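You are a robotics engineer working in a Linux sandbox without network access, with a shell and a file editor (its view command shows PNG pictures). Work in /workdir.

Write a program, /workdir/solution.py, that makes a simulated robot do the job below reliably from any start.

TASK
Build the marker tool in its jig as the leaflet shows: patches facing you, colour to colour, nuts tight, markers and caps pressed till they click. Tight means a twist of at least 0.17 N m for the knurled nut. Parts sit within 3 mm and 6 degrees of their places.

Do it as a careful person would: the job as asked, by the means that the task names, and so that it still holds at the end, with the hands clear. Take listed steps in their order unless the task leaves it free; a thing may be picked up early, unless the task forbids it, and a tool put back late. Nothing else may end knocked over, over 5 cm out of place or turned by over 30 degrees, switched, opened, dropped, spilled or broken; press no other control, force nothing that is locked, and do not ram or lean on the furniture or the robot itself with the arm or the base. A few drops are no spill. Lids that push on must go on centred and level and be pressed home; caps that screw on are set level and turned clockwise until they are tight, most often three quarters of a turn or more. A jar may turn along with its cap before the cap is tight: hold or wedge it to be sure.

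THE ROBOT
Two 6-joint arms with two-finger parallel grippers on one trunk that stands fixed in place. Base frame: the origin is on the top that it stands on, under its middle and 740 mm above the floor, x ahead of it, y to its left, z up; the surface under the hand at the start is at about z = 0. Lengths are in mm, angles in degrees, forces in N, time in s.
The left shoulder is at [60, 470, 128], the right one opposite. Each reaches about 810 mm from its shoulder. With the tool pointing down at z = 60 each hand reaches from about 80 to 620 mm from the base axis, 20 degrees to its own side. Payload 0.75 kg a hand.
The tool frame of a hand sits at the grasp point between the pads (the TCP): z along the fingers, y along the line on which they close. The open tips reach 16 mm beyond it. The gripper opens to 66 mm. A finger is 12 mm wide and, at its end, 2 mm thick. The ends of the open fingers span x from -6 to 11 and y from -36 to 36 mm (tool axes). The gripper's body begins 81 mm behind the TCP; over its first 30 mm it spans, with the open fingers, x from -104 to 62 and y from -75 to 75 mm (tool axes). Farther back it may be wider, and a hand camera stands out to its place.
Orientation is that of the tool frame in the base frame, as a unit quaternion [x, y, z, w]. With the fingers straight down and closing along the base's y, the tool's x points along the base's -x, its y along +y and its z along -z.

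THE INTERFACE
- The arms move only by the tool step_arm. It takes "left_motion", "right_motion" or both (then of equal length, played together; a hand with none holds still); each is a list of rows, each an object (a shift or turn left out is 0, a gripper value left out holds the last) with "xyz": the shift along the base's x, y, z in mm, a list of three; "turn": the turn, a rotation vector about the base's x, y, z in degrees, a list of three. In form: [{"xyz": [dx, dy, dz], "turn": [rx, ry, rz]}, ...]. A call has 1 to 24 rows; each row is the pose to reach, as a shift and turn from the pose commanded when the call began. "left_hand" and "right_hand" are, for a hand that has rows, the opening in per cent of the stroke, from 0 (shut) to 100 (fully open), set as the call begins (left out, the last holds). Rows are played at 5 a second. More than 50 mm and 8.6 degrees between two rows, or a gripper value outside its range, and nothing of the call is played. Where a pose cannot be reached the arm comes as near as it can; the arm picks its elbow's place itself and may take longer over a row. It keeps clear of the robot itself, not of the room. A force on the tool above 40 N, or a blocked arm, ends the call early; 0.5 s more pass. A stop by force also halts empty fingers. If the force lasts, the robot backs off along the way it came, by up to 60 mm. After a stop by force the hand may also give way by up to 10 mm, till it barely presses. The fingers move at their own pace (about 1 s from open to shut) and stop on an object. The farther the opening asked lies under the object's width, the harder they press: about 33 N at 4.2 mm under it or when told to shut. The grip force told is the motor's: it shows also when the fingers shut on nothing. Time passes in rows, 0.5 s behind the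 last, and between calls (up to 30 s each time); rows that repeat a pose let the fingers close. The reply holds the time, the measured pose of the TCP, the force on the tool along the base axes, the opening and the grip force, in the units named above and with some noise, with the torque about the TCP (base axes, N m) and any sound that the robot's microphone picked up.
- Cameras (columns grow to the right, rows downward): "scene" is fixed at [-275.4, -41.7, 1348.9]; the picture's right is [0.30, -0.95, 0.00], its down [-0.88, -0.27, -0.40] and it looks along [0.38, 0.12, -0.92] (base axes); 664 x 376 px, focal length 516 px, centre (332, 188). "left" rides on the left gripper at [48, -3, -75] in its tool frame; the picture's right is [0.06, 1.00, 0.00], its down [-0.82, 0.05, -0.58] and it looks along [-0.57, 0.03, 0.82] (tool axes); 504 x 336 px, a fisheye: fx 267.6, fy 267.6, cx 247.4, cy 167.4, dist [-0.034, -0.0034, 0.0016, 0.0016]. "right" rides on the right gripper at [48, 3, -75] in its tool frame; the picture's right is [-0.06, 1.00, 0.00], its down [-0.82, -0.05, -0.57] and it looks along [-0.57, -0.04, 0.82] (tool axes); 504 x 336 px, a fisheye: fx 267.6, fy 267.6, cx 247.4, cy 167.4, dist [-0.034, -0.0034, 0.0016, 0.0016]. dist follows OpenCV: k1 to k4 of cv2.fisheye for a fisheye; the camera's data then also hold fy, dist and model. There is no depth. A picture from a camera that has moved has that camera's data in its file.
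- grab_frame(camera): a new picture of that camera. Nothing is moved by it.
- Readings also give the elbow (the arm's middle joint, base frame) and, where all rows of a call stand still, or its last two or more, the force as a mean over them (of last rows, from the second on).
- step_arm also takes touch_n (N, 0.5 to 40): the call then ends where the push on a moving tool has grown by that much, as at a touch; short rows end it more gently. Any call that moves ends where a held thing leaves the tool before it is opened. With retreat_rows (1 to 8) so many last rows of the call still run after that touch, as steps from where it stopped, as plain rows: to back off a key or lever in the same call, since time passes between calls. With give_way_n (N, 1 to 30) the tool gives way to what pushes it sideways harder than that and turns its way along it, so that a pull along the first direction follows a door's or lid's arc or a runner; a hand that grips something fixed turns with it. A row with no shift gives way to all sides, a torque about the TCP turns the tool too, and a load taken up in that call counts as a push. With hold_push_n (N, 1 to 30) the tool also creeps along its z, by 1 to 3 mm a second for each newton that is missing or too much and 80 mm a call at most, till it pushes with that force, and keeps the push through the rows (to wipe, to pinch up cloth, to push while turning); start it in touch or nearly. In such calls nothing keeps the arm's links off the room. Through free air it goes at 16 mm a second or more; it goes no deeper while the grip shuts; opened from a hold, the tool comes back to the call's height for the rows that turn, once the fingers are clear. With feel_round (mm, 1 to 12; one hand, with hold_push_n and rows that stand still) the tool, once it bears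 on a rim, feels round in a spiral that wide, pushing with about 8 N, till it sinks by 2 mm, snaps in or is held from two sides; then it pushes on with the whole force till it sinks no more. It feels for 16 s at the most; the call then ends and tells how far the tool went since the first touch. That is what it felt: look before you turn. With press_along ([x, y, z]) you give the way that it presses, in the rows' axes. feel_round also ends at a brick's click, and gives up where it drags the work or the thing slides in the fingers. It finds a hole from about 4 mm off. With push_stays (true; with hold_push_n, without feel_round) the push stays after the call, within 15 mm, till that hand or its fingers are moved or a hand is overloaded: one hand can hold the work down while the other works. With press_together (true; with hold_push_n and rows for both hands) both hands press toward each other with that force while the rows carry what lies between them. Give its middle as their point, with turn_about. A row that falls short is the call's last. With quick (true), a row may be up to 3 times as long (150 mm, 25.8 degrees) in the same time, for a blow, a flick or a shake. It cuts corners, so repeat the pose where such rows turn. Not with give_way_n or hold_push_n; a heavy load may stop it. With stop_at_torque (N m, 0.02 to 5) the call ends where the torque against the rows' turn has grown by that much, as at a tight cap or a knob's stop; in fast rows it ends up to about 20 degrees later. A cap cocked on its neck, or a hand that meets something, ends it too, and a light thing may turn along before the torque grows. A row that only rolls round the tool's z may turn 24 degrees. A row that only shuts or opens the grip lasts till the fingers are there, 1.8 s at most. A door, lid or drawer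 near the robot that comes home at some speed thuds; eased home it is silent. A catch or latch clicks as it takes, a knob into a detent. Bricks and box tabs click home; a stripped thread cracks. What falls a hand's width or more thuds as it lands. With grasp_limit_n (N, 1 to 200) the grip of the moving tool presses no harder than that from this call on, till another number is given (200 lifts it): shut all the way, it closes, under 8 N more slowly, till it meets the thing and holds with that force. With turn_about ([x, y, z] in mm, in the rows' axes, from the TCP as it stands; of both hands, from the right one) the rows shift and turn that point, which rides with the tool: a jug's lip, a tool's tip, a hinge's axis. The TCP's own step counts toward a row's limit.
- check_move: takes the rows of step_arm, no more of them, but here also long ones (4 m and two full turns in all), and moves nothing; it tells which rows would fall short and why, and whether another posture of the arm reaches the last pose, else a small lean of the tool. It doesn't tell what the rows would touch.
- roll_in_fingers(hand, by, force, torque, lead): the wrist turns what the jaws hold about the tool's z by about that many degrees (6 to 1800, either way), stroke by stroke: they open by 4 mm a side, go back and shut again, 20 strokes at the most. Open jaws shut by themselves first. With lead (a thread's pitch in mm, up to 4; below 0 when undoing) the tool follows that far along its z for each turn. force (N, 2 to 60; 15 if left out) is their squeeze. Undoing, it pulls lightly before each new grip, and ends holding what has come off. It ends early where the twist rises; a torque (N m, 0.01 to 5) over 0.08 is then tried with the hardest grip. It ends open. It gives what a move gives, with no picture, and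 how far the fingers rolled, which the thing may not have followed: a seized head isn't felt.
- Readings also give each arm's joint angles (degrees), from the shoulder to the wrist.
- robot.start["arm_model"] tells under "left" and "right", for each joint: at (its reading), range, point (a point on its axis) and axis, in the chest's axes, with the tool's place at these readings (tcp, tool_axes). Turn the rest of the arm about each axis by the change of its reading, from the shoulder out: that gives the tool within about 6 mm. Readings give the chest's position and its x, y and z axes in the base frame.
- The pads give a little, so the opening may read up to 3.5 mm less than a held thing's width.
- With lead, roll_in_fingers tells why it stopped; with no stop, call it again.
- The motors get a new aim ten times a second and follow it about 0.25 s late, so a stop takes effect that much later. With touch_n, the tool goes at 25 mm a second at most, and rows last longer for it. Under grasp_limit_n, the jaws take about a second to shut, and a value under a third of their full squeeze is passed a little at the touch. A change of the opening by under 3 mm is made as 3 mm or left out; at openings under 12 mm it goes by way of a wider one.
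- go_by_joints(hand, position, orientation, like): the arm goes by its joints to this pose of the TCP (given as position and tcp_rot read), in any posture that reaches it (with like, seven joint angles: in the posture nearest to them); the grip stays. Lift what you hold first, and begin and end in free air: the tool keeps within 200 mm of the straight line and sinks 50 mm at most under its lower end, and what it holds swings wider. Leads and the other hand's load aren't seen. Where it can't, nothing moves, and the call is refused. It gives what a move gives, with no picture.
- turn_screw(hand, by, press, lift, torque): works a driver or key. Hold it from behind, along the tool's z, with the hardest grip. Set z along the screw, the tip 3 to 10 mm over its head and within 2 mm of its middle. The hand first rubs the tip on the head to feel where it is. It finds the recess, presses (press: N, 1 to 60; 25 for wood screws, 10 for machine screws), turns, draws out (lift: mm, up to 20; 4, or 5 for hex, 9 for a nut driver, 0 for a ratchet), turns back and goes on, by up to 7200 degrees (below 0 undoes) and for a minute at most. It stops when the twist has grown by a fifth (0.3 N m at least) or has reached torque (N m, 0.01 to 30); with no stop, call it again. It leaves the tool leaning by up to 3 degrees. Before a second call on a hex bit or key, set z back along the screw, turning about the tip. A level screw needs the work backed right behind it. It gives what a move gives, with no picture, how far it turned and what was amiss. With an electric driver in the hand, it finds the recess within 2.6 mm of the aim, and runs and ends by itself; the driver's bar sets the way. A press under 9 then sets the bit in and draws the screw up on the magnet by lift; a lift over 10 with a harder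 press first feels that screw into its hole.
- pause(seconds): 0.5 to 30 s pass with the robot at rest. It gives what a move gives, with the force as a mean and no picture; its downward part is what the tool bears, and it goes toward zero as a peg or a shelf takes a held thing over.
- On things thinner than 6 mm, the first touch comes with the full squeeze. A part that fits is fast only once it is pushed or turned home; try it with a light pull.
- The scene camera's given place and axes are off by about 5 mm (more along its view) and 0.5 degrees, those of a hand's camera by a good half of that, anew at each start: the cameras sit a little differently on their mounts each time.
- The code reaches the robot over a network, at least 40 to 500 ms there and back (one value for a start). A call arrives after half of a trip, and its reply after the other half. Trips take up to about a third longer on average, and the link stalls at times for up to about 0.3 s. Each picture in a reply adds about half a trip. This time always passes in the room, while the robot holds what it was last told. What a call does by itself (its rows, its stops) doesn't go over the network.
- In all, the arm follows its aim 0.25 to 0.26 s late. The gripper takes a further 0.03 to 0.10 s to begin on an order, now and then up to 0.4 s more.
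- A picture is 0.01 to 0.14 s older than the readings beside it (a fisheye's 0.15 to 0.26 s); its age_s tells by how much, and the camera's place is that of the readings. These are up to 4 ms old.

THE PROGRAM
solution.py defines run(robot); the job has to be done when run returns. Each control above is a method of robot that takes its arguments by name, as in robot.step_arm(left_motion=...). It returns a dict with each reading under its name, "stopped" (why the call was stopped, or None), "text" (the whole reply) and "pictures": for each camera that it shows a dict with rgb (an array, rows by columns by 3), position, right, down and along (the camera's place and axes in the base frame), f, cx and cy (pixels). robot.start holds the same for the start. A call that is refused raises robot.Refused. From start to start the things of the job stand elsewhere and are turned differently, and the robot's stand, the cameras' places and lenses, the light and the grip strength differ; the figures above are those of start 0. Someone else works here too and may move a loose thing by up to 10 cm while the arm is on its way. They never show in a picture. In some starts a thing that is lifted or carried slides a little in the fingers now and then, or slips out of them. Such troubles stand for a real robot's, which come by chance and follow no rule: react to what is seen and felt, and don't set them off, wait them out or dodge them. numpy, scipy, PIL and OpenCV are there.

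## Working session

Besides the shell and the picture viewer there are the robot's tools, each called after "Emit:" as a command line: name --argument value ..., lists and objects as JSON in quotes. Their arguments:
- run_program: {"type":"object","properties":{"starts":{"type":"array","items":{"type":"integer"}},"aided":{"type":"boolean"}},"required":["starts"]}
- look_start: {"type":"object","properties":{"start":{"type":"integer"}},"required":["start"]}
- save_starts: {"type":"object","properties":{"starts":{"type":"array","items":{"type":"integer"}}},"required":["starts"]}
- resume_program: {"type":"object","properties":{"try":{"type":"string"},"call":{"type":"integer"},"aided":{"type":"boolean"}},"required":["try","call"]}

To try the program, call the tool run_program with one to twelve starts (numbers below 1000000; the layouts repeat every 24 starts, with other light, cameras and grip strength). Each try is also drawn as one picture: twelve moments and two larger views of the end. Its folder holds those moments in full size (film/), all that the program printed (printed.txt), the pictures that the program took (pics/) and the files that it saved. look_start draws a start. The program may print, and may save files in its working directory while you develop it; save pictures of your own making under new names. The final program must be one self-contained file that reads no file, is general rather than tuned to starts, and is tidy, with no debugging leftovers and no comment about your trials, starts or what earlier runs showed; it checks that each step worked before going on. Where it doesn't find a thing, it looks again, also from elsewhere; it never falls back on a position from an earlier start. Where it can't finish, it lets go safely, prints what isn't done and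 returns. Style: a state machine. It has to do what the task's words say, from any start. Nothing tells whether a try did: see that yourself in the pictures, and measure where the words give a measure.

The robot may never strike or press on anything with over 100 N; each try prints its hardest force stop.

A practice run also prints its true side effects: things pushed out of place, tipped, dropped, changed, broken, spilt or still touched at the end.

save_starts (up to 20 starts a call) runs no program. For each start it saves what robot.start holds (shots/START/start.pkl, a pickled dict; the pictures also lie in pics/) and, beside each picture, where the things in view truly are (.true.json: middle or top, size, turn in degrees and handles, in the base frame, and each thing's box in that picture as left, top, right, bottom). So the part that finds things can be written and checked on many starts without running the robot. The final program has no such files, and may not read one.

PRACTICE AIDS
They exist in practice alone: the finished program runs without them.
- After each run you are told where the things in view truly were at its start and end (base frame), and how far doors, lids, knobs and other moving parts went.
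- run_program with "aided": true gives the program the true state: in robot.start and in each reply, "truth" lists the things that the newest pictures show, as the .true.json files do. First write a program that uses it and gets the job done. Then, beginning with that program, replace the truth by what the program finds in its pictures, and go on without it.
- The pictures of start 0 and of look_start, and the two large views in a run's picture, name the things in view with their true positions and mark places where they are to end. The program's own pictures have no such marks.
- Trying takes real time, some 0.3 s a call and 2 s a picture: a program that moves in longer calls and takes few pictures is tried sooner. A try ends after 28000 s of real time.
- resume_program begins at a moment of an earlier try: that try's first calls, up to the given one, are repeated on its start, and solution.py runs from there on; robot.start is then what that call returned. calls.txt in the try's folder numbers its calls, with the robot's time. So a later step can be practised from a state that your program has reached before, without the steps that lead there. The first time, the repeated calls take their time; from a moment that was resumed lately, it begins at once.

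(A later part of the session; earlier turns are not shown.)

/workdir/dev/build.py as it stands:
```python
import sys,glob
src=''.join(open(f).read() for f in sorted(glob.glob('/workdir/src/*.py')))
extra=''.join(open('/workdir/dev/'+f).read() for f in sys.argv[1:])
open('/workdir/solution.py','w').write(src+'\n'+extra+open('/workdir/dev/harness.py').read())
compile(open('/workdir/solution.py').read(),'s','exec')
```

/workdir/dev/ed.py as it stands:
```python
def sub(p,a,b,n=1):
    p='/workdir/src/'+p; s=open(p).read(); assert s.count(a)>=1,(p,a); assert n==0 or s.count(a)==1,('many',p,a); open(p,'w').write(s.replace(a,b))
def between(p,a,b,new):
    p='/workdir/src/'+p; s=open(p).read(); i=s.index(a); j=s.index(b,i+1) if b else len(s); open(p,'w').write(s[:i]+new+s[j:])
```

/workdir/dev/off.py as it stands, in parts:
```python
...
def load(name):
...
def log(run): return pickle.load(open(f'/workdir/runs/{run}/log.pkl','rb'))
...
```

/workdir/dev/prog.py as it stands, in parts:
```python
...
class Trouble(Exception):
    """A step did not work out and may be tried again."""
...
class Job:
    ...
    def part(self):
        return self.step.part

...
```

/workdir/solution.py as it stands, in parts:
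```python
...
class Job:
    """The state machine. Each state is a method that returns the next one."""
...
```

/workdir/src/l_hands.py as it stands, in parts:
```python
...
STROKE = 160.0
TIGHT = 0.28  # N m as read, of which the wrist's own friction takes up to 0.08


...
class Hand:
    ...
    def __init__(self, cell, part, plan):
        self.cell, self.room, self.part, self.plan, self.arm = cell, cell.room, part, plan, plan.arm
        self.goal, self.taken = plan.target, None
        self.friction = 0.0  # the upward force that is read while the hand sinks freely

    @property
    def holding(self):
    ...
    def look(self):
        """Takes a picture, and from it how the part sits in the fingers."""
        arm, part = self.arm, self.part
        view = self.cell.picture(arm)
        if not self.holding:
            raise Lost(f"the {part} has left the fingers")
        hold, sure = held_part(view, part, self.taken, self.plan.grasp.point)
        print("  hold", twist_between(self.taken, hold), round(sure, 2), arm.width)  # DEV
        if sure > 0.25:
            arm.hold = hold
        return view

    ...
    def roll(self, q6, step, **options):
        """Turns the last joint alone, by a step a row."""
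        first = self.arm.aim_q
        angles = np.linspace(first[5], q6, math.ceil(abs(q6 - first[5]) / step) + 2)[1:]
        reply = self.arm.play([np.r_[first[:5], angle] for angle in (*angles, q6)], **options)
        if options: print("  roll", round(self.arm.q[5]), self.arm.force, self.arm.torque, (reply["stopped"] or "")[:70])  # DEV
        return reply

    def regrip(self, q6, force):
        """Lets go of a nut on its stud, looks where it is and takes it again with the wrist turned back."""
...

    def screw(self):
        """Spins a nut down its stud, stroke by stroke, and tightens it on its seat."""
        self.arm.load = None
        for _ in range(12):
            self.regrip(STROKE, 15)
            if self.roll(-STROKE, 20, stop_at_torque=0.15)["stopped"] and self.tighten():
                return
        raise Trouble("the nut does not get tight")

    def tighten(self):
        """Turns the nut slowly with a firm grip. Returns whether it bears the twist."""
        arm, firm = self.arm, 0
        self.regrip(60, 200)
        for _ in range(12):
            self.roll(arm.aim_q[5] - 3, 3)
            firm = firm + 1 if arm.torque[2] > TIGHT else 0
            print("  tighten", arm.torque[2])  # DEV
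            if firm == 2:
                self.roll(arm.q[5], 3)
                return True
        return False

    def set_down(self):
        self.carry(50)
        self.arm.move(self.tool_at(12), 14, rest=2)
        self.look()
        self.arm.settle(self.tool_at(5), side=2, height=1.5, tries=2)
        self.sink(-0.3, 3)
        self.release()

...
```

```bash
cd /workdir; cat src/i_grasp.py src/k_cell.py
```

```text
# ----------------------------------------------------------- planning grasps

PAD_MIDDLE, FINGER_END = 2.7, 16.0
HOVER = 42.0
LEFT_SHOULDER = Linkage("left").shoulder
# For each kind: its width in the fingers, the height of the grasp and that of the fingertips
# when the tool is upright, and how far it is lifted to come free.
GRIPS = {"housing": (34, 68, 59, 30), "plate": (34, 5.5, 1.8, 35), "spring": (20.4, 22, 17.5, 40),
         "plunger": (18, 43, 37, 40), "nut": (23.2, 11, 6, 40), "marker": (11.4, 58, 50, 48), "cap": (15.2, 31, 24, 45)}
LEANS = {"housing": (0, 15, -15, 30, -30), "plate": (0, 8, -8), "nut": (0,),
         "marker": (0, 15, 25, 35, 45, 55, 65, 75)}
USUAL_LEANS = (0, 12, -12, 22, -22, 32, -32, 45, -45, 55, -55, 65, -65)


class Grasp:
    """A thing's pose in the hand, its width there, the point between the pads, and a cost."""

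    def __init__(self, R, point, pad, width, cost):
        self.hold, self.point, self.width, self.cost = inverse(pose(point - R @ pad, R)), point, width, cost


def grasps_of(thing, tilt, cramped):
    """The ways to hold a thing. One that is only ferried, to rest at a tilt, may be held at any slant or by its ends."""
    width, height, tips, _ = GRIPS[thing.kind]
    lying, awkward = is_lying(thing.T), tilt is not None and thing.kind in ROUND
    length = 2 * thing.shape.middle[2]

    def pad(slant, edge):
        deep, slant = height - tips, math.radians(abs(slant))
        if lying:
            deep = min(deep, (thing.shape.rounds[0, 4] - 1.4 - 5.5 * math.sin(slant)) / max(math.cos(slant), 0.1))
        return np.array([PAD_MIDDLE + edge, 0, FINGER_END - deep])

    places = [(height, 0, 0)]
    if awkward and thing.kind != "nut":
        places += [(z, 0, 5 + abs(z / length - 0.5) * 15) for z in length * np.array([0.08, 0.3, 0.92])] if lying else [
            (height, edge, 8) for edge in (-3.5, 3.5)]
    leans = range(-140, 141, 5 if cramped else 10) if awkward else LEANS.get(thing.kind, USUAL_LEANS)
    best_lean = (angle_between(thing.axis, EZ) + tilt) / 2 if awkward else 0
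    for (z, edge, extra), lean, look in itertools.product(places, leans, (0,) if thing.kind in ROUND else (0, 180)):
        if not lying or abs(lean) > 33:
            cost = extra + ((abs(lean) - best_lean) / 22) ** 2 + 3 * (lean < -20 and tilt is None)
            yield Grasp(tool_turn(look, lean), z * EZ, pad(90 - abs(lean), edge), width, cost)
    if awkward and lying and thing.kind in ("spring", "plunger", "cap"):
        for edge, slant, side in itertools.product((0, -3.5, 3.5), (0, 12, -12, 22, -22, 32, -32, 42, -42), (1, -1)):
            R = about(2, slant) @ np.c_[-side * EY, -side * EZ, EX]
            cost = 2 + 6 * (edge != 0) + (slant / 22) ** 2
            yield Grasp(R, thing.shape.middle, pad(slant, edge), np.ptp(thing.shape.rims[:, 2]), cost)


def spins_of(thing, T):
    """The poses that are as good as T, by the thing's symmetry."""
    if thing.kind not in ROUND:
        return [T @ flat_pose(0, 0, 0, a) for a in ((0, 180) if thing.kind == "plate" else (0,))]
    if is_lying(T):
        level = unit(np.cross(EZ, T[:3, 2]))
        return [pose(T[:3, 3], np.c_[np.cross(y, T[:3, 2]), y, T[:3, 2]]) for y in (level, -level)]
    return [T @ flat_pose(0, 0, 0, a) for a in range(0, 360, 15)]


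def sources_of(thing):
    """The equal poses at which a thing may be taken."""
    sources = spins_of(thing, thing.T)
    if thing.kind == "spring" and is_lying(thing.T):
        sources += spins_of(thing, end_for_end(thing))
    return sources


def reachable(arm, T):
    """The joint readings for a pose in the usual posture, or None."""
    return next((q for q in arm.solutions(T, 6) if q[4] > 14 and q[2] > 30), None)


def strain(q):
    return (abs(q[5]) / 150) ** 4 + (q[3] / 45) ** 2 + (max(55 - q[2], 0) / 15) ** 2 + (max(40 - q[4], 0) / 20) ** 2


def crowding(room, arm, q, width, thing):
    """A cost for how close the hand comes to other things; infinite where it would touch."""
    balls = body_balls(arm, q, width)
    fingers, floor = balls[:, 3] == 0, support(room.standing(), balls[:, :2])
    if (balls[:, 2] - floor).min() < -1:
        return math.inf
    balls[:, 2] = np.maximum(balls[:, 2], floor + 3)
    gaps = room.gaps(balls, [thing])
    finger_gap = gaps[fingers].min()
    body_gap = min(gaps[~fingers].min(), (balls[~fingers, 2] - balls[~fingers, 3]).min(), guard_gap(arm, q, width))
    if finger_gap < (-0.9 if room.cramped else 0.8) or body_gap < (0.3 if room.cramped else 3):
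        return math.inf
    return 6 / (finger_gap + 1) + 25 / (body_gap + 2)


def backed(T, distance):
    return T @ pose((0, 0, -distance))


def best_approach(room, arm, thing, poses, grasp, rise, bound=math.inf):
    """Of a thing's equal poses, the one best worked at with a grasp: (cost, pose, opening), or None."""
    best, options = None, []
    for T in poses:
        tool = T @ inverse(grasp.hold)
        qs = [reachable(arm, at) for at in (tool, backed(tool, HOVER), shifted(tool, rise * EZ))]
        if all(q is not None and np.abs(q - qs[0]).max() < 60 for q in qs):
            options.append((max(strain(q) for q in qs), T, qs))
    for cost, T, qs in sorted(options, key=lambda option: option[0]):
        eye, point = arm.camera(qs[1])[:3, 3], place(T, [grasp.point])
        screens = [t for t in room.standing(thing) if t.kind in ROUND and t.distance(point)[0] > 8]
        if cost < bound and not any(t.hides(eye, point, 4)[0] for t in screens):
            for spare in (20, 12, 7):
                width, total = min(grasp.width + spare, 66), cost + 14 / spare
                for q, share in zip(qs, (1, 0.2, 0.2)):
                    if total < bound:
                        total += share * crowding(room, arm, q, width, thing)
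                if total < bound:
                    best, bound = (total, T, width), total
    return best


class Plan:
    """How an arm takes a thing (at one of its equal poses) and where it puts it."""

    def __init__(self, cost, arm, grasp, source, opening, target, release):
        self.cost, self.arm, self.grasp = cost, arm, grasp
        self.source, self.opening, self.target, self.release = source, opening, target, release


def takes_of(room, arm, thing, tilt=None):
    """The good ways to take a thing, the best first: (cost, grasp, pose, opening)."""
    takes, bound = [], math.inf
    for grasp in sorted(grasps_of(thing, tilt, room.cramped), key=lambda grasp: grasp.cost):
        take = grasp.cost < bound and best_approach(room, arm, thing, sources_of(thing), grasp, GRIPS[thing.kind][3])
        if take:
            takes.append((grasp.cost + take[0], grasp, *take[1:]))
            bound = bound if tilt is None else min(bound, takes[-1][0] + 5)
    return sorted(takes, key=lambda take: take[0])


def plan_move(room, arm, thing, takes, target, rise):
    """The best plan to bring a thing to a target from a height above it, or None."""
    best, bound = None, math.inf
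    for cost, grasp, source, opening in takes:
        put = cost + 1 < bound and best_approach(room, arm, thing, spins_of(thing, target), grasp, rise, bound - cost)
        if put:
            bound = cost + put[0]
            best = Plan(bound, arm, grasp, source, opening, *put[1:])
    return best


def plan_fit(room, arm, thing, goal, rise):
    return plan_move(room, arm, thing, takes_of(room, arm, thing), goal, rise)


def free_spots(room, thing, arm):
    """Free places on the bench where an arm may set a thing down for the left one, the best first."""
    points = Chart([], (120, 440, -80, 460), 20).points(10).reshape(-1, 3)
    gaps = np.min([t.distance(points) for t in room.standing(thing)], axis=0) - thing.shape.radius
    reach = lambda shoulder: np.linalg.norm((points - shoulder)[:, :2], axis=1)
    cost = 900 / np.clip(gaps, 1e-3, 70) + sum(np.maximum(np.abs(reach(shoulder) - 360) - 110, 0) ** 2 / 400
                                               for shoulder in (arm.shoulder, LEFT_SHOULDER))
    spots = []
    for i in np.argsort(cost):
        if cost[i] < 110 and all(norm(points[i, :2] - spot[:2]) > 35 for spot in spots):
            spots.append(points[i] * (1, 1, 0))
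    return spots[:8]


def resting_tilts(thing):
    """How a ferried thing may be set down. A fallen nut is stood up, a quarter of a turn at a time."""
    if thing.kind == "nut" and is_lying(thing.T):
        return 0, 90
    return (90,) if thing.axis[2] < 0.7 or thing.kind in ("cap", "marker") else (0,)


def resting_poses(thing, spot, tilt):
    if tilt:
        return [lying_pose(thing.shape, spot, yaw) for yaw in range(0, 360, 45)]
    return [flat_pose(*spot, yaw) for yaw in ((0,) if thing.kind in ROUND else range(0, 360, 45))]


def plan_aside(room, arm, left, thing, goal, rise, tilt):
    """A plan to set a thing down on the bench, from where the left arm can bring it on; or None."""
    takes, was = takes_of(room, arm, thing, tilt), thing.T
    for spot in free_spots(room, thing, arm) if takes else ():
        options = []
        for thing.T in resting_poses(thing, spot, tilt):
            if thing.kind == "nut" and tilt:
                onward = plan_move(room, left, thing, takes_of(room, left, thing, 0), pose(spot), 50)
            else:
                onward = plan_fit(room, left, thing, goal, rise)
            if onward is not None:
                options.append((onward.cost, thing.T))
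        thing.T = was
        for _, T in sorted(options, key=lambda option: option[0]):
            plan = plan_move(room, arm, thing, takes, T, 50)
            if plan is not None:
                return plan
    return None


def viewpoint(room, arm, point, look, far, skip, slant):
    """Joint readings from which the camera sees a point well, about along a heading; or None."""
    options = []
    for swing, lean, more in itertools.product((0, 25, -25, 55, -55), (5, -12, 22, 40), (0, 45, 100)):
        options.append((abs(swing) / 30 + abs(lean - slant) / 25 + more / 35, look + swing, lean, far + more))
    for _, toward, lean, distance in sorted(options):
        R = tool_turn(toward, lean)
        eye = point - distance * R @ arm.mount[:3, :3] @ unit([0, -0.26, 1])
        q = reachable(arm, pose(eye - R @ arm.true_mount()[:3, 3], R))
        if q is not None and room.clearance(arm, q, 66) > 10:
            if not any(t.hides(eye, point[None], 4)[0] for t in room.standing(*skip)):
                return q
    return None


# ------------------------------------------------------------------ the cell

PARK = {"left": (300, 470, 260), "right": (300, -470, 260)}
# Place of the tool, heading of the camera, lean and its heading.
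SURVEY = {
    "left": [((190, 270, 200), -15, -20, -5), ((180, 140, 210), 0, -25, -20), ((190, 260, 210), 25, 20, -155),
             ((350, 110, 180), 70, 25, -110), ((420, 470, 210), 155, -25, 170), ((340, 420, 210), 25, -25, 30),
             ((260, 440, 220), 15, -20, 0), ((410, 460, 190), 25, 30, -145), ((220, 430, 180), -45, 0, 0),
             ((170, 80, 210), 125, 30, -35), ((390, 280, 210), 165, 20, -20), ((410, 490, 250), -170, 30, 20)],
    "right": [((390, -110, 230), -65, 20, 100), ((390, -40, 200), -35, 25, 130), ((160, 30, 200), 5, 20, 160),
              ((170, -110, 220), 95, -20, 90), ((310, -100, 190), 95, -20, 85), ((320, -180, 190), 100, 5, -55),
              ((350, -170, 200), 160, 20, -35), ((410, -100, 230), -180, 30, -25)],
}


class Cell:
    """The two arms in their room, and what they have found there."""

    def __init__(self, robot):
        self.robot, self.room = robot, Room()
        self.left, self.right = self.arms = [Arm(self, side) for side in ("left", "right")]
        self.views, self.combings, self.clicks = [], 0, 0
        self.jig = None

    def call(self, name, **arguments):
        reply = getattr(self.robot, name)(**arguments)
        if reply.get("heard"): print("  HEARD", reply["heard"])  # DEV
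        self.clicks += any(word in str(reply.get("heard")) for word in ("snap", "click"))
        if "left_position" in reply:
            for arm in self.arms:
                arm.take(reply)
                if arm.load is not None:
                    arm.load.T = arm.T @ arm.hold
        return reply

    def picture(self, arm):
        return View(arm, self.call("grab_frame", camera=arm.side)["pictures"][arm.side])

    def travel(self, arm, q, rest=2, width=None):
        """Goes to joint readings through free air, after the other arm has made room."""
        for other in self.arms:
            if other is not arm and q is not None:
                self.park(other)
        self.go(arm, q, rest, width)

    def park(self, arm):
        if norm(arm.T[:3, 3] - PARK[arm.side]) > 40:
            self.go(arm, reachable(arm, pose(PARK[arm.side], tool_turn(0))), 0)

    def go(self, arm, q, rest, width=None):
        way = None if q is None else self.room.way(arm, q, max(arm.width, width or 0))
        if way is None:
            raise Trouble(f"the {arm.side} arm has no free way")
        arm.follow(way, rest=rest, width=width)

    def look_from(self, arm, q):
        self.travel(arm, q, width=66 if arm.load is None else None)
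        return self.picture(arm)

    def arm_for(self, point):
        return self.left if point[1] > -30 else self.right

    def look_at(self, point, looks, far=150.0, skip=(), slant=5):
        """Views of a point along about the given headings."""
        arm, views = self.arm_for(point), []
        for look in looks:
            q = viewpoint(self.room, arm, point, look, far, skip, slant)
            if q is not None and self.room.way(arm, q, 66, False) is not None:
                views.append(self.look_from(arm, q))
        return views

    def look_over(self):
        """Views of the whole bench, with both hands."""
        views = []
        for arm in self.arms:
            for point, *turns in SURVEY[arm.side]:
                for lift in (0, 50):
                    q = reachable(arm, pose(point + lift * EZ, tool_turn(*turns)))
                    if q is not None and self.room.clearance(arm, q, 66) > 5 and self.room.way(arm, q, 66, False) is not None:
                        views.append(self.look_from(arm, q))
                        break
        return views

    def comb(self):
        """Closer views of the whole bench, from other sides each time."""
        self.combings += 1
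        views = []
        for row, y in enumerate(range(540, -240, -130)):
            for column, x in enumerate((150, 310, 470)[::1 - 2 * (row % 2)]):
                point = np.array([x, y, 0.0])
                swing = wrap(100 * (row + column) + 70 * self.combings, 240)
                views += self.look_at(point, [azimuth(point - self.arm_for(point).shoulder) + swing], 240, self.room.things)
        return views

    def add(self, kind, T, colour=None, shape=None):
        self.room.things.append(Thing(kind, shape or SHAPES[kind], T, colour))
        return self.room.things[-1]

    def survey(self):
        """Looks over the bench with both hands, calibrates the arms and finds the large things."""
        room = self.room
        unknown = [self.add("bench", pose(), shape=Shape([(30, 600, -700, 600, 0, 135)])),
                   self.add("leaflet", pose((455, 200, 0), about(1, 30)), shape=Shape([(0, 10, -260, 260, 0, 330)]))]
        try:
            self.views = self.look_over()
        finally:
            room.things = [t for t in room.things if t not in unknown]
        points = calibrate(self.arms, self.views)
        for arm in self.arms:
            balance_colours(arm, self.views)
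        jig, share = find_big("jig", Chart(self.views, (80, 420, 0, 400)), [], yaws=range(78, 103, 3))
        if share < 0.4:
            raise Trouble("the jig was not found")
        for arm in self.arms:
            arm.fix[14] -= jig[2, 3]
        for view in self.views:
            view.set_pose(shifted(view.T, -jig[2, 3] * EZ))
        self.jig = self.add("jig", flat_pose(*jig[:2, 3], 0, yaw_of(jig) - 180))
        bench = self.jig.T @ flat_pose(0, 0, 0, 90)
        room.wall = place(bench, (0, 436, 0))[1]
        self.add("other kit", bench, shape=Shape([(-60, 215, -900, -405, 0, 80), (250, 420, -900, -535, 0, 260)]))
        room.things.append(find_leaflet(bench, points - jig[2, 3] * EZ, self.views, room.standing()))
        chart = Chart(self.views, step=2.5)
        for kind, yaws in (("marker rack", range(-150, -30, 4)), ("plate rack", range(-150, -30, 4))):
            T, share = find_big(kind, chart, room.standing(), yaws=yaws)
            if share > 0.35:
                self.add(kind, T)

    def drift(self, view):
        """The small motion from the surveyed jig to the one in a view: what the arm's calibration leaves there."""
        jig = self.jig
        T, share = fit_edges(jig.shape, jig.T, [view], (1, 1, 0.6, 0.1, 0.1, 0.2), self.room.standing(jig), (6, 4, 3, 2, 1, 1))
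        return T @ inverse(jig.T) if share > 0.4 else pose()

    @property
    def holes(self):
        return [t.T @ pose((x, 0, 8.5)) for t in self.room.things if t.kind == "marker rack" for x in (-52, 0, 52)]

    def fill_rack(self, markers):
        """Takes markers that did not show to stand in the rack's other holes, till a closer look tells."""
        free = [T for T in self.holes if all(m.T is None or norm(m.T - T) > 5 for m in markers)]
        for marker, T in zip([m for m in markers if m.T is None], free):
            marker.T = T

    def detect(self, lost, views, bounds=BENCH, blanks=()):
        """Looks for lost parts in the views, the plainest kinds first. Blanks are places known to be empty."""
        room, fine, coarse = self.room, Chart(views, bounds, 2.0), Chart(views, bounds, 3.0)
        of = lambda *kinds: [part for part in lost if part.kind in kinds and part.T is None]
        for part in lost:
            part.T = None
        for part in of("housing"):
            T, share = find_big("housing", fine, room.standing(), yaws=range(0, 180, 4))
            if share > 0.4:
                others = room.standing()
                part.T = max((T, T @ flat_pose(0, 0, 0, 180)), key=lambda T: patches_match(T, views, others))
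        for part in of("plate"):
            T, share = find_big("plate", fine, room.standing(), (16.0, 0.0), range(0, 180, 4))
            part.T = T if share > 0.4 else None
        for part in of("marker"):
            shown = [colour_shown(part, T, views, room.standing()) for T in self.holes]
            part.T = self.holes[np.argmax(shown)] if max(shown, default=0) > 0.3 else None
        if of("nut"):
            for part, (found, likeness) in zip(of("nut"), find_nuts(fine, room.standing())):
                part.T = found.T if likeness > 0.5 else None
        for colour, *sought in [(colour, "plunger", "cap", "marker") for colour in COLOURS] + [(None, "spring"), (None, "nut")]:
            wanted = [part for part in of(*sought) if part.colour == colour]
            kinds = sorted({part.kind for part in wanted})
            readings = find_blobs(coarse, kinds, colour, room.standing(), 5 if colour else 10) if wanted else []
            for found, contrast in readings:
                part = next((part for part in wanted if part.kind == found.kind and part.T is None), None)
                if part is not None and contrast > 0.4 and all(norm(found.middle - p) > 15 for p in blanks):
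                    part.T = found.T
```

```bash
cd /workdir; tail -3 runs/049_start132/printed.txt; grep -n "def held_part" -A75 src/h_find.py | head -130; cat dev/truth.py | head -30
```

```text
[1128 t=2140] orange cap
the marker tool is built
real 1443 s cpu 126 s
260:def held_part(view, thing, hold, point):
261-    """A thing's pose in the hand, where it may have slid down or turned about a point, and how sure that is."""
262-    if thing.kind == "spring":
263-        return held_spring(view, hold)
264-
265-    def fit(slid, spread, reaches):
266-        T = shifted(view.tool @ hold, -slid * EZ)
267-        return fit_edges(thing.shape, T, [view], spread, (), reaches, view.tool[:3, :3], point)
268-
269-    fits = [fit(0, (0.4, 0.4, 0.5, 1, 0.6, 1), (4, 3, 2, 1.5, 1, 1))]
270-    fits += [fit(slid, (1.5, 0.4, 1.5, 1, 4, 1), (8, 5, 3, 2, 1.5, 1, 1)) for slid in (0, 4, 9)]
271-    T, share = max(fits, key=lambda fit: fit[1] + 0.08 * (fit is fits[0]))
272-    return inverse(view.tool) @ T, share
273-
274-
275-def held_spring(view, hold):
276-    """Shifts a helix sideways onto the wire, which is warmer in colour than what lies behind it."""
277-    rgb, wire = cv2.GaussianBlur(view.rgb.astype(np.float32), (0, 0), 0.9), spring_wire()
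278-    red, blue = np.exp(-view.arm.cast)
279-    warmth = rgb @ np.float32((red, 0.15, -blue)) / (cv2.GaussianBlur(rgb[..., 1], (0, 0), 8) + 10)
280-    moved = lambda x: hold @ pose((x[0], x[1], 0))
281-
282-    def misfit(x):
283-        uv, seen = in_sight(view, place(view.tool @ moved(x), wire @ about(2, 20 * x[2])))
284-        aside = 1.8 * unit(np.gradient(uv, axis=0)[:, ::-1] * (1, -1))
285-        ridge = np.array([2, -1, -1]) @ sample(warmth, [uv, uv + aside, uv - aside])
286-        return 0.025 * norm(x[:2]) ** 2 - 30 * (np.clip(ridge, -0.12, 0.12) * seen).mean()
287-
288-    starts = sorted(np.array(list(itertools.product(np.arange(-1.5, 2, 0.5), (0,), range(18)))), key=misfit)
289-    simplex = np.vstack([np.zeros(3), 0.4 * np.eye(3)])
290-    best = min((minimize(misfit, x, method="Nelder-Mead", options={"initial_simplex": x + simplex, "maxfev": 100})
291-                for x in starts[:4]), key=lambda fit: fit.fun)
292-    return moved(best.x), -best.fun
293-
294-
295-def seated_pose(thing, views, others):
296-    """The pose of a part that is in its place or stands proud of it, and the share of its edges found."""
297-    spread = (0.5, 0.5, 3, 0.4, 0.4, 0.4) if thing.kind in ROUND else (2, 2, 3, 2, 2, 2)
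298-    fits = [fit_edges(thing.shape, shifted(thing.T, up * EZ), views, spread, others, (6, 4, 3, 2, 1.5, 1, 1))
299-            for up in (0, 5, 10, 16)]
300-    return max(fits, key=lambda fit: fit[1] + 0.05 * (fit is fits[0]))
301-
302-
303-def glints_in(mouth, view):
304-    """Whether a spring's wire shows in the mouth of a bore."""
305-    uv, seen = in_sight(view, place(mouth, np.vstack([ring(0, r)[:, :3] for r in np.linspace(1, 8, 6)])))
306-    return seen.mean() > 0.6 and np.percentile(sample(evidence(view, None), uv[seen]), 95) > 1.2
307-
308-
309-def best_reading(views, kinds, colour, others, point):
310-    """The part, standing or lying, that best explains the views round a point, and how sure that is."""
311-    if "nut" in kinds:
312-        return fallen_nut(views, others, point)
313-    blob, tried = Blob(views, colour, others, point + 12 * EZ, 70), []
314-    for kind in kinds:
315-        shape = SHAPES[kind]
316-        lying = [lying_pose(shape, point, yaw) for yaw in range(0, 180 if len(shape.rounds) == 1 else 360, 15)]
317-        for T, moves in ((pose(point), SLIDES), (max(lying, key=lambda T: blob.score(shape, T)), [*SLIDES, *SPIN])):
318-            T, score = blob.climb(shape, T, np.array(moves), (4, 2, 1))
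319-            tried.append([Thing(kind, shape, T, colour), blob.contrast(shape, T), score])
320-    most = max(score for _, _, score in tried)
321-    for reading in tried:
322-        if colour and reading[1] > 0.4 and reading[2] > 0.6 * most:
323-            reading[0].T, reading[1] = refit(reading[0], views, others)
324-        elif colour:
325-            reading[1] = 0.0
326-    return max(tried, key=lambda reading: max(reading[1], 0) * reading[2])[:2]
327-
328-
329-def find_blobs(chart, kinds, colour, others, count):
330-    """Things of some kinds where a colour, or wire, stands out; each with its contrast, the best first."""
331-    floor = support(others, chart.xy)
332-    total, weights = 0.0, 0.0
333-    for view, uv, weight in chart.laid(floor + 10, others):
334-        weight = weight * sample(unexplained(view, colour, others), uv, cv2.INTER_NEAREST)
335-        spread = lambda image: cv2.GaussianBlur(image, (0, 0), (3 if colour else 5) / chart.step)
import json,glob,pickle,numpy as np
def truth(s):
    out=[]
    for f in sorted(glob.glob(f'/workdir/shots/{s%24}/pics/*.true.json'),reverse=True):
        for t in json.load(open(f))['things']:
            if not any(o['name']==t['name'] and np.linalg.norm(np.subtract(o['centre'],t['centre']))<3 for o in out): out.append(t)
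    return out
```

```bash
cd /workdir/dev; cat > t2.py <<'E'
from off import *
import glob
for f in sorted(glob.glob('/workdir/runs/*/log.pkl')):
    try: D=pickle.load(open(f,'rb'))
    except Exception as e: continue
    g=[r['left_grip_force'] for n,k,r in D['log'] if 'left_grip_force' in r]
    g2=[r['right_grip_force'] for n,k,r in D['log'] if 'right_grip_force' in r]
    if g and max(g+g2)>5: print(f.split('/')[-2],max(g),max(g2))
D=log('049_start132')
for n,k,r in D['log'][205:215]:
    if n=='grab_frame': print([ (t['name'],t.get('centre')) for t in r['truth']]); print(r['truth'][0]); break
E
python3 t2.py
```

```text
Traceback (most recent call last):
  File "/workdir/dev/t2.py", line 6, in <module>
    g=[r['left_grip_force'] for n,k,r in D['log'] if 'left_grip_force' in r]
                                ^^^^^
ValueError: too many values to unpack (expected 3)
```

```bash
cd /workdir/dev; cat > t2.py <<'E'
from off import *
import glob
for f in sorted(glob.glob('/workdir/runs/*/log.pkl')):
    try:
        D=pickle.load(open(f,'rb'))
        g=[r['left_grip_force'] for n,k,r in D['log'] if 'left_grip_force' in r]
        g2=[r['right_grip_force'] for n,k,r in D['log'] if 'right_grip_force' in r]
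    except Exception as e: continue
    if g and max(g+g2)>5: print(f.split('/')[-2],max(g),max(g2))
D=log('049_start132')
for n,k,r in D['log'][205:215]:
    if n=='grab_frame': print([ (t['name'],t.get('centre')) for t in r['truth']]); print(r['truth'][0]); break
E
python3 t2.py
```

```text
008_start19 24.7 23.6
008_start21 26.4 25.4
008_start4 25.2 24.4
009_start19 22.3 0.2
014_start43 26.7 0.1
016_start43 18.6 0.2
017_start43 21.0 0.2
018_start43 26.6 0.2
019_start43 26.6 0.2
020_start26 31.6 0.2
021_start26 31.5 0.2
027_start26 32.1 0.2
028_start26 31.3 25.2
030_start26 31.6 0.2
031_start26 31.1 0.2
032_start26 31.6 0.2
033_start26 31.5 0.2
034_start26 31.6 0.2
035_start26 31.4 0.2
036_start26 31.3 0.1
037_start26 31.5 0.1
038_start26 31.5 0.2
039_start26 31.5 0.1
042_start54 30.7 0.2
043_start54 30.6 0.2
044_start54 30.8 0.2
045_start84 33.7 0.3
046_start84 33.8 33.5
047_start84 33.8 0.2
048_start108 33.8 33.5
049_start132 22.7 22.7
[('tool housing', [220.0, 165.0, 59.0]), ('retaining plate', [251.0, 372.0, 21.0]), ('coil spring', [217.0, 135.0, 115.0]), ('orange plunger', [416.0, 8.0, 25.0]), ('coil spring', [219.0, 196.0, 41.0]), ('purple plunger', [374.0, 276.0, 25.0]), ('coil spring', [219.0, 166.0, 41.0]), ('teal plunger', [388.0, 552.0, 25.0]), ('orange marker', [324.0, -116.0, 69.0]), ('orange marker cap', [298.0, -175.0, 16.0]), ('purple marker', [326.0, -168.0, 69.0]), ('purple marker cap', [417.0, 80.0, 8.0]), ('teal marker', [321.0, -64.0, 69.0]), ('teal marker cap', [117.0, -127.0, 8.0]), ('knurled nut', [430.0, -106.0, 8.0]), ('knurled nut', [489.0, -152.0, 8.0])]
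{'name': 'tool housing', 'centre': [220.0, 165.0, 59.0], 'size': [156.0, 60.0, 98.0], 'yaw': -90.0, 'tilt': 0, 'foot_top_z': [10.0, 108.0]}
```

```bash
cd /workdir; for r in runs/04[2-8]*; do echo $r; awk '/^spring left  cost/{f=1} /^\[/{f=0} f' $r/printed.txt | grep -E "grip|hold|sink 10|trouble" | cut -c1-60 | sed 's/  */ /g' | tr '\n' ' ' | sed 's/grip/\ngrip/g' | sed 's/ 0\. 0\. 0\. //g' | cut -c1-260; echo; done
```

```text
runs/042_start54
 
grip 19.8 [-0.07 -0.43 0.32 0.01 0. 0.02]  
grip 19.0 [-0.87 -0.52 -0.09 0.01 -0.1 0.04]  
grip 19.0 [-0.11 0.03 0.39 0.1 0.07 -0.07] 

runs/043_start54

runs/044_start54

runs/045_start84
 
grip 19.5 [-1.39 -0.46 -0.28 -0.32 -0.41 -0.13]  
grip 19.5 [-1.14 -1.28 -0.63 0.26 -0.44 -0.06]  
grip 18.9 [ 0.03 0.64 0.81 -0.1 -0.05 -0.02] 

runs/046_start84
 
grip 19.5 [ 0.62 -0.54 -0.25 -0.19 0.25 0.29]  hold [-0.44 0.140. ] 0.73 19.5  hold [-0.55 0.260. ] 0.43 19.5  hold [-0.56 0.240. ] 0.38 19.5  sink 10.5 [ 0.39 -0.38 9.95 -0.09 0.16 0.11] [-0.4 -1.4  
grip 19.0 [ 0.68 0.46 -0.3 -0.13 0.11 -0.11]  hold [-0.38 -0.05 -0.08] 0.71 19.0  hold [-0.5 -0.23 -0.1] 0.47 19.0  hold [ 0.06 -0.13 0.01] 0.41 19.0  sink 10.5 [ 0.33 -0.16 9.33 -0.04 -0.03 0.28] [-1.3 1.7 

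runs/047_start84

runs/048_start108
 
grip 19.0 [ 0.19 -0.2 0.22 0.1 -0.2 0.03]  hold [-0.92 -0.09 -0.] 0.81 19.0  hold [-0.88 -0. -0.] 0.44 19.0  hold [-0.96 0.07 -0.] 0.58 19.0  sink 10.5 [-0.67 -0.68 9.94 -0.17 -0. 0.08] [-0.2 -0.9  
grip 19.6 [ 0.43 -0.18 -0.6 -0.06 -0.03 -0.14]  hold [-0.49 -0.1 -0.] 0.9 19.6  hold [-0.34 -0.240. ] 0.46 19.6  hold [-0.68 -0.13 -0.] 0.51 19.6  sink 10.5 [-0.29 0.38 10.21 -0.01 -0.06 -0.11] [-0.1 0.1  
grip 18.8 [-2.14 -0.73 -1.1 0.17 -0.34 0.14]  hold [ 0.37 -0.160. ] 0.89 18.8  hold [0.28 0.070. ] 0.67 18.8  hold [0.47 0.040. ] 0.63 18.8  sink 10.5 [-0.17 0.01 10.41 -0.23 -0.14 0.23] [ 1. -0.4 
```

```bash
cd /workdir/dev; cat ed.py; cat > e1.py <<'E'
from ed import *
sub('l_hands.py','''TIGHT = 0.28  # N m as read, of which the wrist's own friction takes up to 0.08
''','''# Twists in N m as they are read; the wrist's own friction takes about 0.06 of them.
SEATED, TIGHT, AMPLE = 0.16, 0.24, 0.28
''')
between('l_hands.py','    def screw(self):','    def set_down(self):','''    def screw(self):
        """Spins a nut down its stud, stroke by stroke, and tightens it on its seat."""
        self.arm.load, borne = None, 0.0
        for _ in range(14):
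            if borne < SEATED:
                self.regrip(STROKE, 15)
            if borne > SEATED or self.roll(-STROKE, 20, stop_at_torque=0.15)["stopped"]:
                borne = self.tighten()
            if borne > TIGHT:
                return
        raise Trouble("the nut does not get tight")

    def tighten(self):
        """Turns the nut slowly with a firm grip, past a rib of its knurl at most. Returns the twist that it bore."""
        arm, twists, borne = self.arm, [0.0, 0.0], 0.0
        self.regrip(60, 200)
        for _ in range(17):
            self.roll(arm.aim_q[5] - 3, 3)
            twists.append(arm.torque[2])
            borne = max(borne, np.mean(twists[-3:]))
            if borne > AMPLE or borne > TIGHT and twists[-1] < SEATED:
                break
        print("  tighten", np.array(twists[2:]), round(borne, 2))  # DEV
        self.roll(arm.q[5], 3)
        return borne

''')
sub('l_hands.py','''        self.friction = 0.0  # the upward force that is read while the hand sinks freely
''','''        self.friction = 0.0  # the upward force that is read while the hand sinks freely
        self.least_sure = 0.25
''')
sub('l_hands.py','''        if sure > 0.25:
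            arm.hold = hold
''','''        if sure > self.least_sure:
            arm.hold = hold
            if part.kind == "spring":  # it shows far better against some grounds than others
                self.least_sure = max(self.least_sure, 0.8 * sure)
''')
E
python3 e1.py; grep -n "def screw" -B3 -A32 ../src/l_hands.py | head -60; cat dry.py
```

```text
def sub(p,a,b,n=1):
    p='/workdir/src/'+p; s=open(p).read(); assert s.count(a)>=1,(p,a); assert n==0 or s.count(a)==1,('many',p,a); open(p,'w').write(s.replace(a,b))
def between(p,a,b,new):
    p='/workdir/src/'+p; s=open(p).read(); i=s.index(a); j=s.index(b,i+1) if b else len(s); open(p,'w').write(s[:i]+new+s[j:])
176-        if not self.holding:
177-            raise Lost("the nut is not on its stud")
178-
179:    def screw(self):
180-        """Spins a nut down its stud, stroke by stroke, and tightens it on its seat."""
181-        self.arm.load, borne = None, 0.0
182-        for _ in range(14):
183-            if borne < SEATED:
184-                self.regrip(STROKE, 15)
185-            if borne > SEATED or self.roll(-STROKE, 20, stop_at_torque=0.15)["stopped"]:
186-                borne = self.tighten()
187-            if borne > TIGHT:
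188-                return
189-        raise Trouble("the nut does not get tight")
190-
191-    def tighten(self):
192-        """Turns the nut slowly with a firm grip, past a rib of its knurl at most. Returns the twist that it bore."""
193-        arm, twists, borne = self.arm, [0.0, 0.0], 0.0
194-        self.regrip(60, 200)
195-        for _ in range(17):
196-            self.roll(arm.aim_q[5] - 3, 3)
197-            twists.append(arm.torque[2])
198-            borne = max(borne, np.mean(twists[-3:]))
199-            if borne > AMPLE or borne > TIGHT and twists[-1] < SEATED:
200-                break
201-        print("  tighten", np.array(twists[2:]), round(borne, 2))  # DEV
202-        self.roll(arm.q[5], 3)
203-        return borne
204-
205-    def set_down(self):
206-        self.carry(50)
207-        self.arm.move(self.tool_at(12), 14, rest=2)
208-        self.look()
209-        self.arm.settle(self.tool_at(5), side=2, height=1.5, tries=2)
210-        self.sink(-0.3, 3)
211-        self.release()
from off import *
from truth import truth
import io,contextlib
prog._keep=lambda *a:None; prog._STOP=lambda *a:False
JIGS=pickle.load(open('/workdir/dev/jigs.pkl','rb'))
def make(n,flip=0):
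    S=pickle.load(open(f'/workdir/shots/{n}/start.pkl','rb')); job=Job(types.SimpleNamespace(start=S)); c=job.cell; room=c.room; TR=truth(n)
    c.jig=c.add('jig',JIGS[n] if n!=2 else flat_pose(270,215,0,-90)); bench=c.jig.T@flat_pose(0,0,0,90); room.wall=place(bench,(0,436,0))[1]
    c.add("other kit", bench, shape=Shape([(-60, 215, -900, -405, 0, 80), (250, 420, -900, -535, 0, 260)]))
    room.things.append(Thing("leaflet", Shape([(0, 160, -216, 216, 0, 305), (-12, 0, -216, 216, -14, 8)]), bench@pose((248,0,0),about(1,30))))
    of=lambda name:[t for t in TR if t['name']==name]
    M=np.array([of(k+' marker')[0]['centre'] for k in COLOURS]); M=M[np.argsort(-M[:,1])]; c.add('marker rack',flat_pose(*M[:,:2].mean(0),0,azimuth(M[2]-M[0])))
    p=of('retaining plate')[0]; c.add('plate rack',flat_pose(*p['centre'][:2],0,wrap(p['yaw']+90,180)-90))
    names={'housing':'tool housing','plate':'retaining plate','spring':'coil spring','nut':'knurled nut','cap':'marker cap'}
    for s in job.steps:
        P=s.part; L=of(((P.colour+' ') if P.colour else '')+names.get(P.kind,P.kind))
        if not L: s.done=True; continue
        t=L[0]; TR.remove(t); x,y,z=t['centre']
        if t['tilt']>45: P.T=lying_pose(P.shape,np.array([x,y,0.]),t['yaw']+(90 if t['foot_top_z'][1]-t['foot_top_z'][0]>18 and P.kind=='cap' else 0)+180*flip); P.T[2,3]=max(z,7.6)
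        else: P.T=flat_pose(x,y,max(t['foot_top_z'][0],0),t['yaw'])
    return job
AX=90
def dry(n,flip=0):
    job=make(n,flip); c=job.cell; out=[]; t0=time.time(); log=[]
    for a in c.arms: a.q=reachable(a,pose(PARK[a.side],tool_turn(0)))
    for k in range(40):
        if job.choose()==job.finish: break
        P=job.part; at=P.middle.round().astype(int).tolist()
        try:
            with contextlib.redirect_stdout(io.StringIO()): nxt=job.plan()
        except Trouble:
            out.append(f'FAIL {P} {at} {"lying %.0f"%azimuth(P.axis) if is_lying(P.T) else ""}'); job.step.done=True; P.T=job.goal if P.kind!='spring' else None
            if P.kind=='housing': P.T=c.jig.T@pose(SEAT*EZ)
            continue
        if nxt==job.choose: out.append(f'putoff {P}'); continue
        pl=job.hand.plan; arm=pl.arm; H=pl.grasp.hold; tool=pl.source@inverse(H); note=''
        q=reachable(arm,backed(tool,HOVER))
        if c.room.way(arm,q,pl.opening) is None: note+=' NOWAY1'
        arm.q=reachable(arm,shifted(tool,GRIPS[P.kind][3]*EZ)); arm.load=P; arm.hold=H; P.T=arm.T@H
        q=reachable(arm,shifted(pl.target,(50 if job.aside else FITS[P.kind][2])*EZ)@inverse(H))
        if c.room.way(arm,q,pl.grasp.width) is None: note+=' NOWAY2'
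        arm.load=None; P.T=pl.target; arm.q=reachable(arm,backed(pl.target@inverse(H),HOVER))
        if arm is c.right: arm.q=reachable(arm,pose(PARK['right'],tool_turn(0)))
        lean=angle_between(H[:3,2],-EZ); log.append((P.kind,job.aside,pl))
        if job.aside or note or pl.cost>15: out.append(f'{P}{at} {arm.side[0]}{">aside" if job.aside else ""}{"(end)" if pl.grasp.width>GRIPS[P.kind][0] else ""} c{pl.cost:.0f} l{lean:.0f}{note}')
        if not job.aside:
            job.step.done=True
            if P.kind=='spring': P.T=None
    print(n,flip,'%.0fs'%(time.time()-t0),'; '.join(out),flush=True); return log
if __name__=='__main__':
    for a in sys.argv[1:]:
        for flip in (0,1): dry(int(a),flip)
```

```bash
cd /workdir; cat > dev/final.py <<'E'
import glob,re
src=''.join(open(f).read() for f in sorted(glob.glob('/workdir/src/*.py')))
out=''.join(l for l in src.splitlines(True) if not l.rstrip().endswith('# DEV'))
open('/workdir/solution.py','w').write(out); compile(out,'s','exec'); print(len(out.splitlines()),'lines')
E
cat > dev/x9.py <<'E'
_LIMIT=2300
def _STOP(job,where=None): return job.step.troubles>5
def run(robot):
    job=Job(robot); robot.cell=job.cell; job.run()
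E
python3 dev/build.py x9.py; (cd dev; nice -n 19 timeout 3000 python3 dry.py $(seq 0 23) > dry.out 2>&1 &)
```

```text
(no output)
```

Emit:
run_program --starts '[113]' --aided true

```text
start 113: the program ran to its end; ended at 1297 s after 554 calls; force stops 0; side effects: head nut on the floor; picture: runs/050_start113/film.png
truly, at the start (base frame, mm): tool housing middle [441.0, 215.0, 49.0], turned -120.0 degrees; retaining plate middle [373.0, 469.0, 21.0], turned -93.0 degrees; coil spring middle [321.0, 592.0, 10.0], turned 171.0 degrees; orange plunger middle [197.0, 368.0, 25.0], turned 25.0 degrees; coil spring middle [236.0, 223.0, 25.0], turned 85.0 degrees; purple plunger middle [452.0, 434.0, 25.0], turned -41.0 degrees; coil spring middle [173.0, 258.0, 15.0], turned 54.0 degrees; teal plunger middle [328.0, 310.0, 25.0], turned -48.0 degrees; orange marker middle [395.0, -30.0, 69.0], turned 90.0 degrees; orange marker cap middle [113.0, 174.0, 8.0], turned -47.0 degrees; purple marker middle [395.0, -82.0, 69.0], turned 90.0 degrees; purple marker cap middle [394.0, -153.0, 8.0], turned 32.0 degrees; teal marker middle [395.0, 22.0, 69.0], turned 90.0 degrees; teal marker cap middle [363.0, 140.0, 8.0], turned 42.0 degrees; knurled nut middle [213.0, -65.0, 8.0], turned -39.0 degrees; knurled nut middle [260.0, 73.0, 8.0], turned -75.0 degrees
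truly, at the end (base frame, mm): tool housing middle [270.0, 215.0, 59.0], turned -90.0 degrees; retaining plate middle [270.0, 215.0, 95.0], turned 90.0 degrees; orange plunger middle [270.0, 245.0, 81.0], turned -34.0 degrees; purple plunger middle [270.0, 215.0, 81.0], turned -114.0 degrees; teal plunger middle [270.0, 185.0, 81.0], turned -137.0 degrees; orange marker middle [395.0, -30.0, 69.0], turned 90.0 degrees; orange marker cap middle [134.0, -58.0, 8.0], turned -82.0 degrees; purple marker middle [395.0, -82.0, 69.0], turned 90.0 degrees; purple marker cap middle [394.0, -153.0, 8.0], turned 32.0 degrees; teal marker middle [395.0, 22.0, 69.0], turned 90.0 degrees; teal marker cap middle [363.0, 140.0, 8.0], turned 42.0 degrees; knurled nut middle [213.0, -65.0, 8.0], turned -39.0 degrees; knurled nut middle [-89.0, 123.0, -732.0], turned -103.0 degrees; thumb nut middle [235.0, -235.0, 8.0], turned 90.0 degrees; contour slice middle [325.0, -206.0, 39.0], turned -88.0 degrees; thumb nut middle [235.0, -300.0, 8.0], turned 90.0 degrees
 None
  sink 0 [ 0.54  0.08  0.45  0.02 -0.11 -0.21] [ 1.1 -0.3  5. ] None
  check [-0.08  0.56 -0.44 -0.09 -0.25 -0.  ] 0.68
[319 t=664] orange plunger
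plate left  cost 4.5 lean 0 54 54
  pick plate [ 0.3   0.66  0.38 -0.27 -1.24 -0.11] 1
  pick plate [ 0.03 -0.12  0.03  0.02 -0.06  0.03] 1
  grip 33.1 [-0.42  0.9   0.07 -0.17 -0.24  0.04]
  hold [ 0.25  0.33  0.33 -0.53  0.02  0.04] 0.81 33.1
  hold [0.25 0.23 0.21 0.02 0.11 0.07] 0.8 33.1
  anchor [-0.45  0.16 -0.01] [-0.45  0.15 -0.01] 0.0 4.49
  hold [ 0.26  0.24  0.15 -0.17  0.16  0.08] 0.82 33.1
  anchor [-0.17 -0.2   0.07] [-0.17 -0.19  0.07] 0.0 4.49
  aligned [ 0.21 -0.14 21.18] [-0.11 -0.02  0.08]
  sink 13 [ 0.96 -0.76 15.25 -0.36 -0.26  0.55] [ 1.1 -1.1  8.6] None
trouble: the plate does not go in
  hold [ 0.09  0.2   0.05  0.39 -1.5   0.07] 0.79 32.8
  anchor [-0.37 -0.    0.03] [-0.36 -0.    0.03] 0.0 4.55
  hold [ 0.05  0.21  0.06  0.14 -1.46  0.06] 0.8 32.8
  anchor [-0.5   0.22 -0.02] [-0.5   0.21 -0.02] 0.0 4.55
  aligned [-0.1   0.03 20.62] [-0.02  0.13  0.29]
  sink 13 [-0.14  0.22 14.74  0.05  0.07 -0.21] [ 1.4 -2.   2.6] None
  sink 0 [ 0.34 -0.17  0.15  0.04  0.07  0.08] [ 1.5 -1.8 12.3] None
  check [-0.14  0.98 -0.5  -0.04  0.13  0.17] 0.73
[357 t=734] plate
nut left  cost 5.8 lean 0 43.2 43.2
  pick nut [ 0.6  -0.72  0.06 -0.1  -0.04  0.  ] 0.77
  pick nut [ 0.16  0.23  0.15  0.11 -0.32  0.03] 0.85
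  grip 21.4 [-0.64  0.23 -0.07 -0.01  0.02 -0.07]
  hold [ 0.03 -0.02 -0.98  0.61  0.02  0.  ] 0.65 21.4
  hold [ 0.06  0.17 -0.19  0.06  0.81  0.  ] 0.7 21.4
  anchor [-0.41 -0.72  0.31] [-0.91 -0.09 -0.24] 0.36 4.86
  hold [ 1.07  0.14 -3.18 -0.25  0.4   0.  ] 0.74 21.4
  anchor [-0.15 -0.93  0.39] [-0.99 -0.44 -0.09] 0.42 4.86
  aligned [-0.05 -1.73 12.49] [-0.24 -0.11  0.09]
  sink 4.5 [ 0.72 -2.39 10.72 -0.65 -0.34 -0.4 ] [-0.8 -0.7 19.9] None
  nudge 2.67 10.3 [-1.54 -4.93 10.75] [-6.09  6.98 -3.23]
  nut [  -3.87   -1.28   10.52   -0.2    -1.28 -105.98] 0.1 [-3.25  1.37 18.74]
  HEARD thud
trouble: the nut is not on its stud
  check [-0.77 -0.03  1.28 -0.04 -0.07 -0.  ] 0.1
  check [-2.5   0.62 -0.5  -0.04 -0.08 -0.  ] 0.12
trouble: the nut is not in its place
[393 t=805] nut
trouble: the nut was not found
[440 t=938] nut
trouble: the nut was not found
[478 t=1058] nut
trouble: the nut was not found
[516 t=1174] nut
trouble: the nut was not found
[554 t=1296] nut
not done: nut, nut, teal marker, purple marker, orange marker, teal cap, purple cap, orange cap
real 766 s cpu 149 s
```

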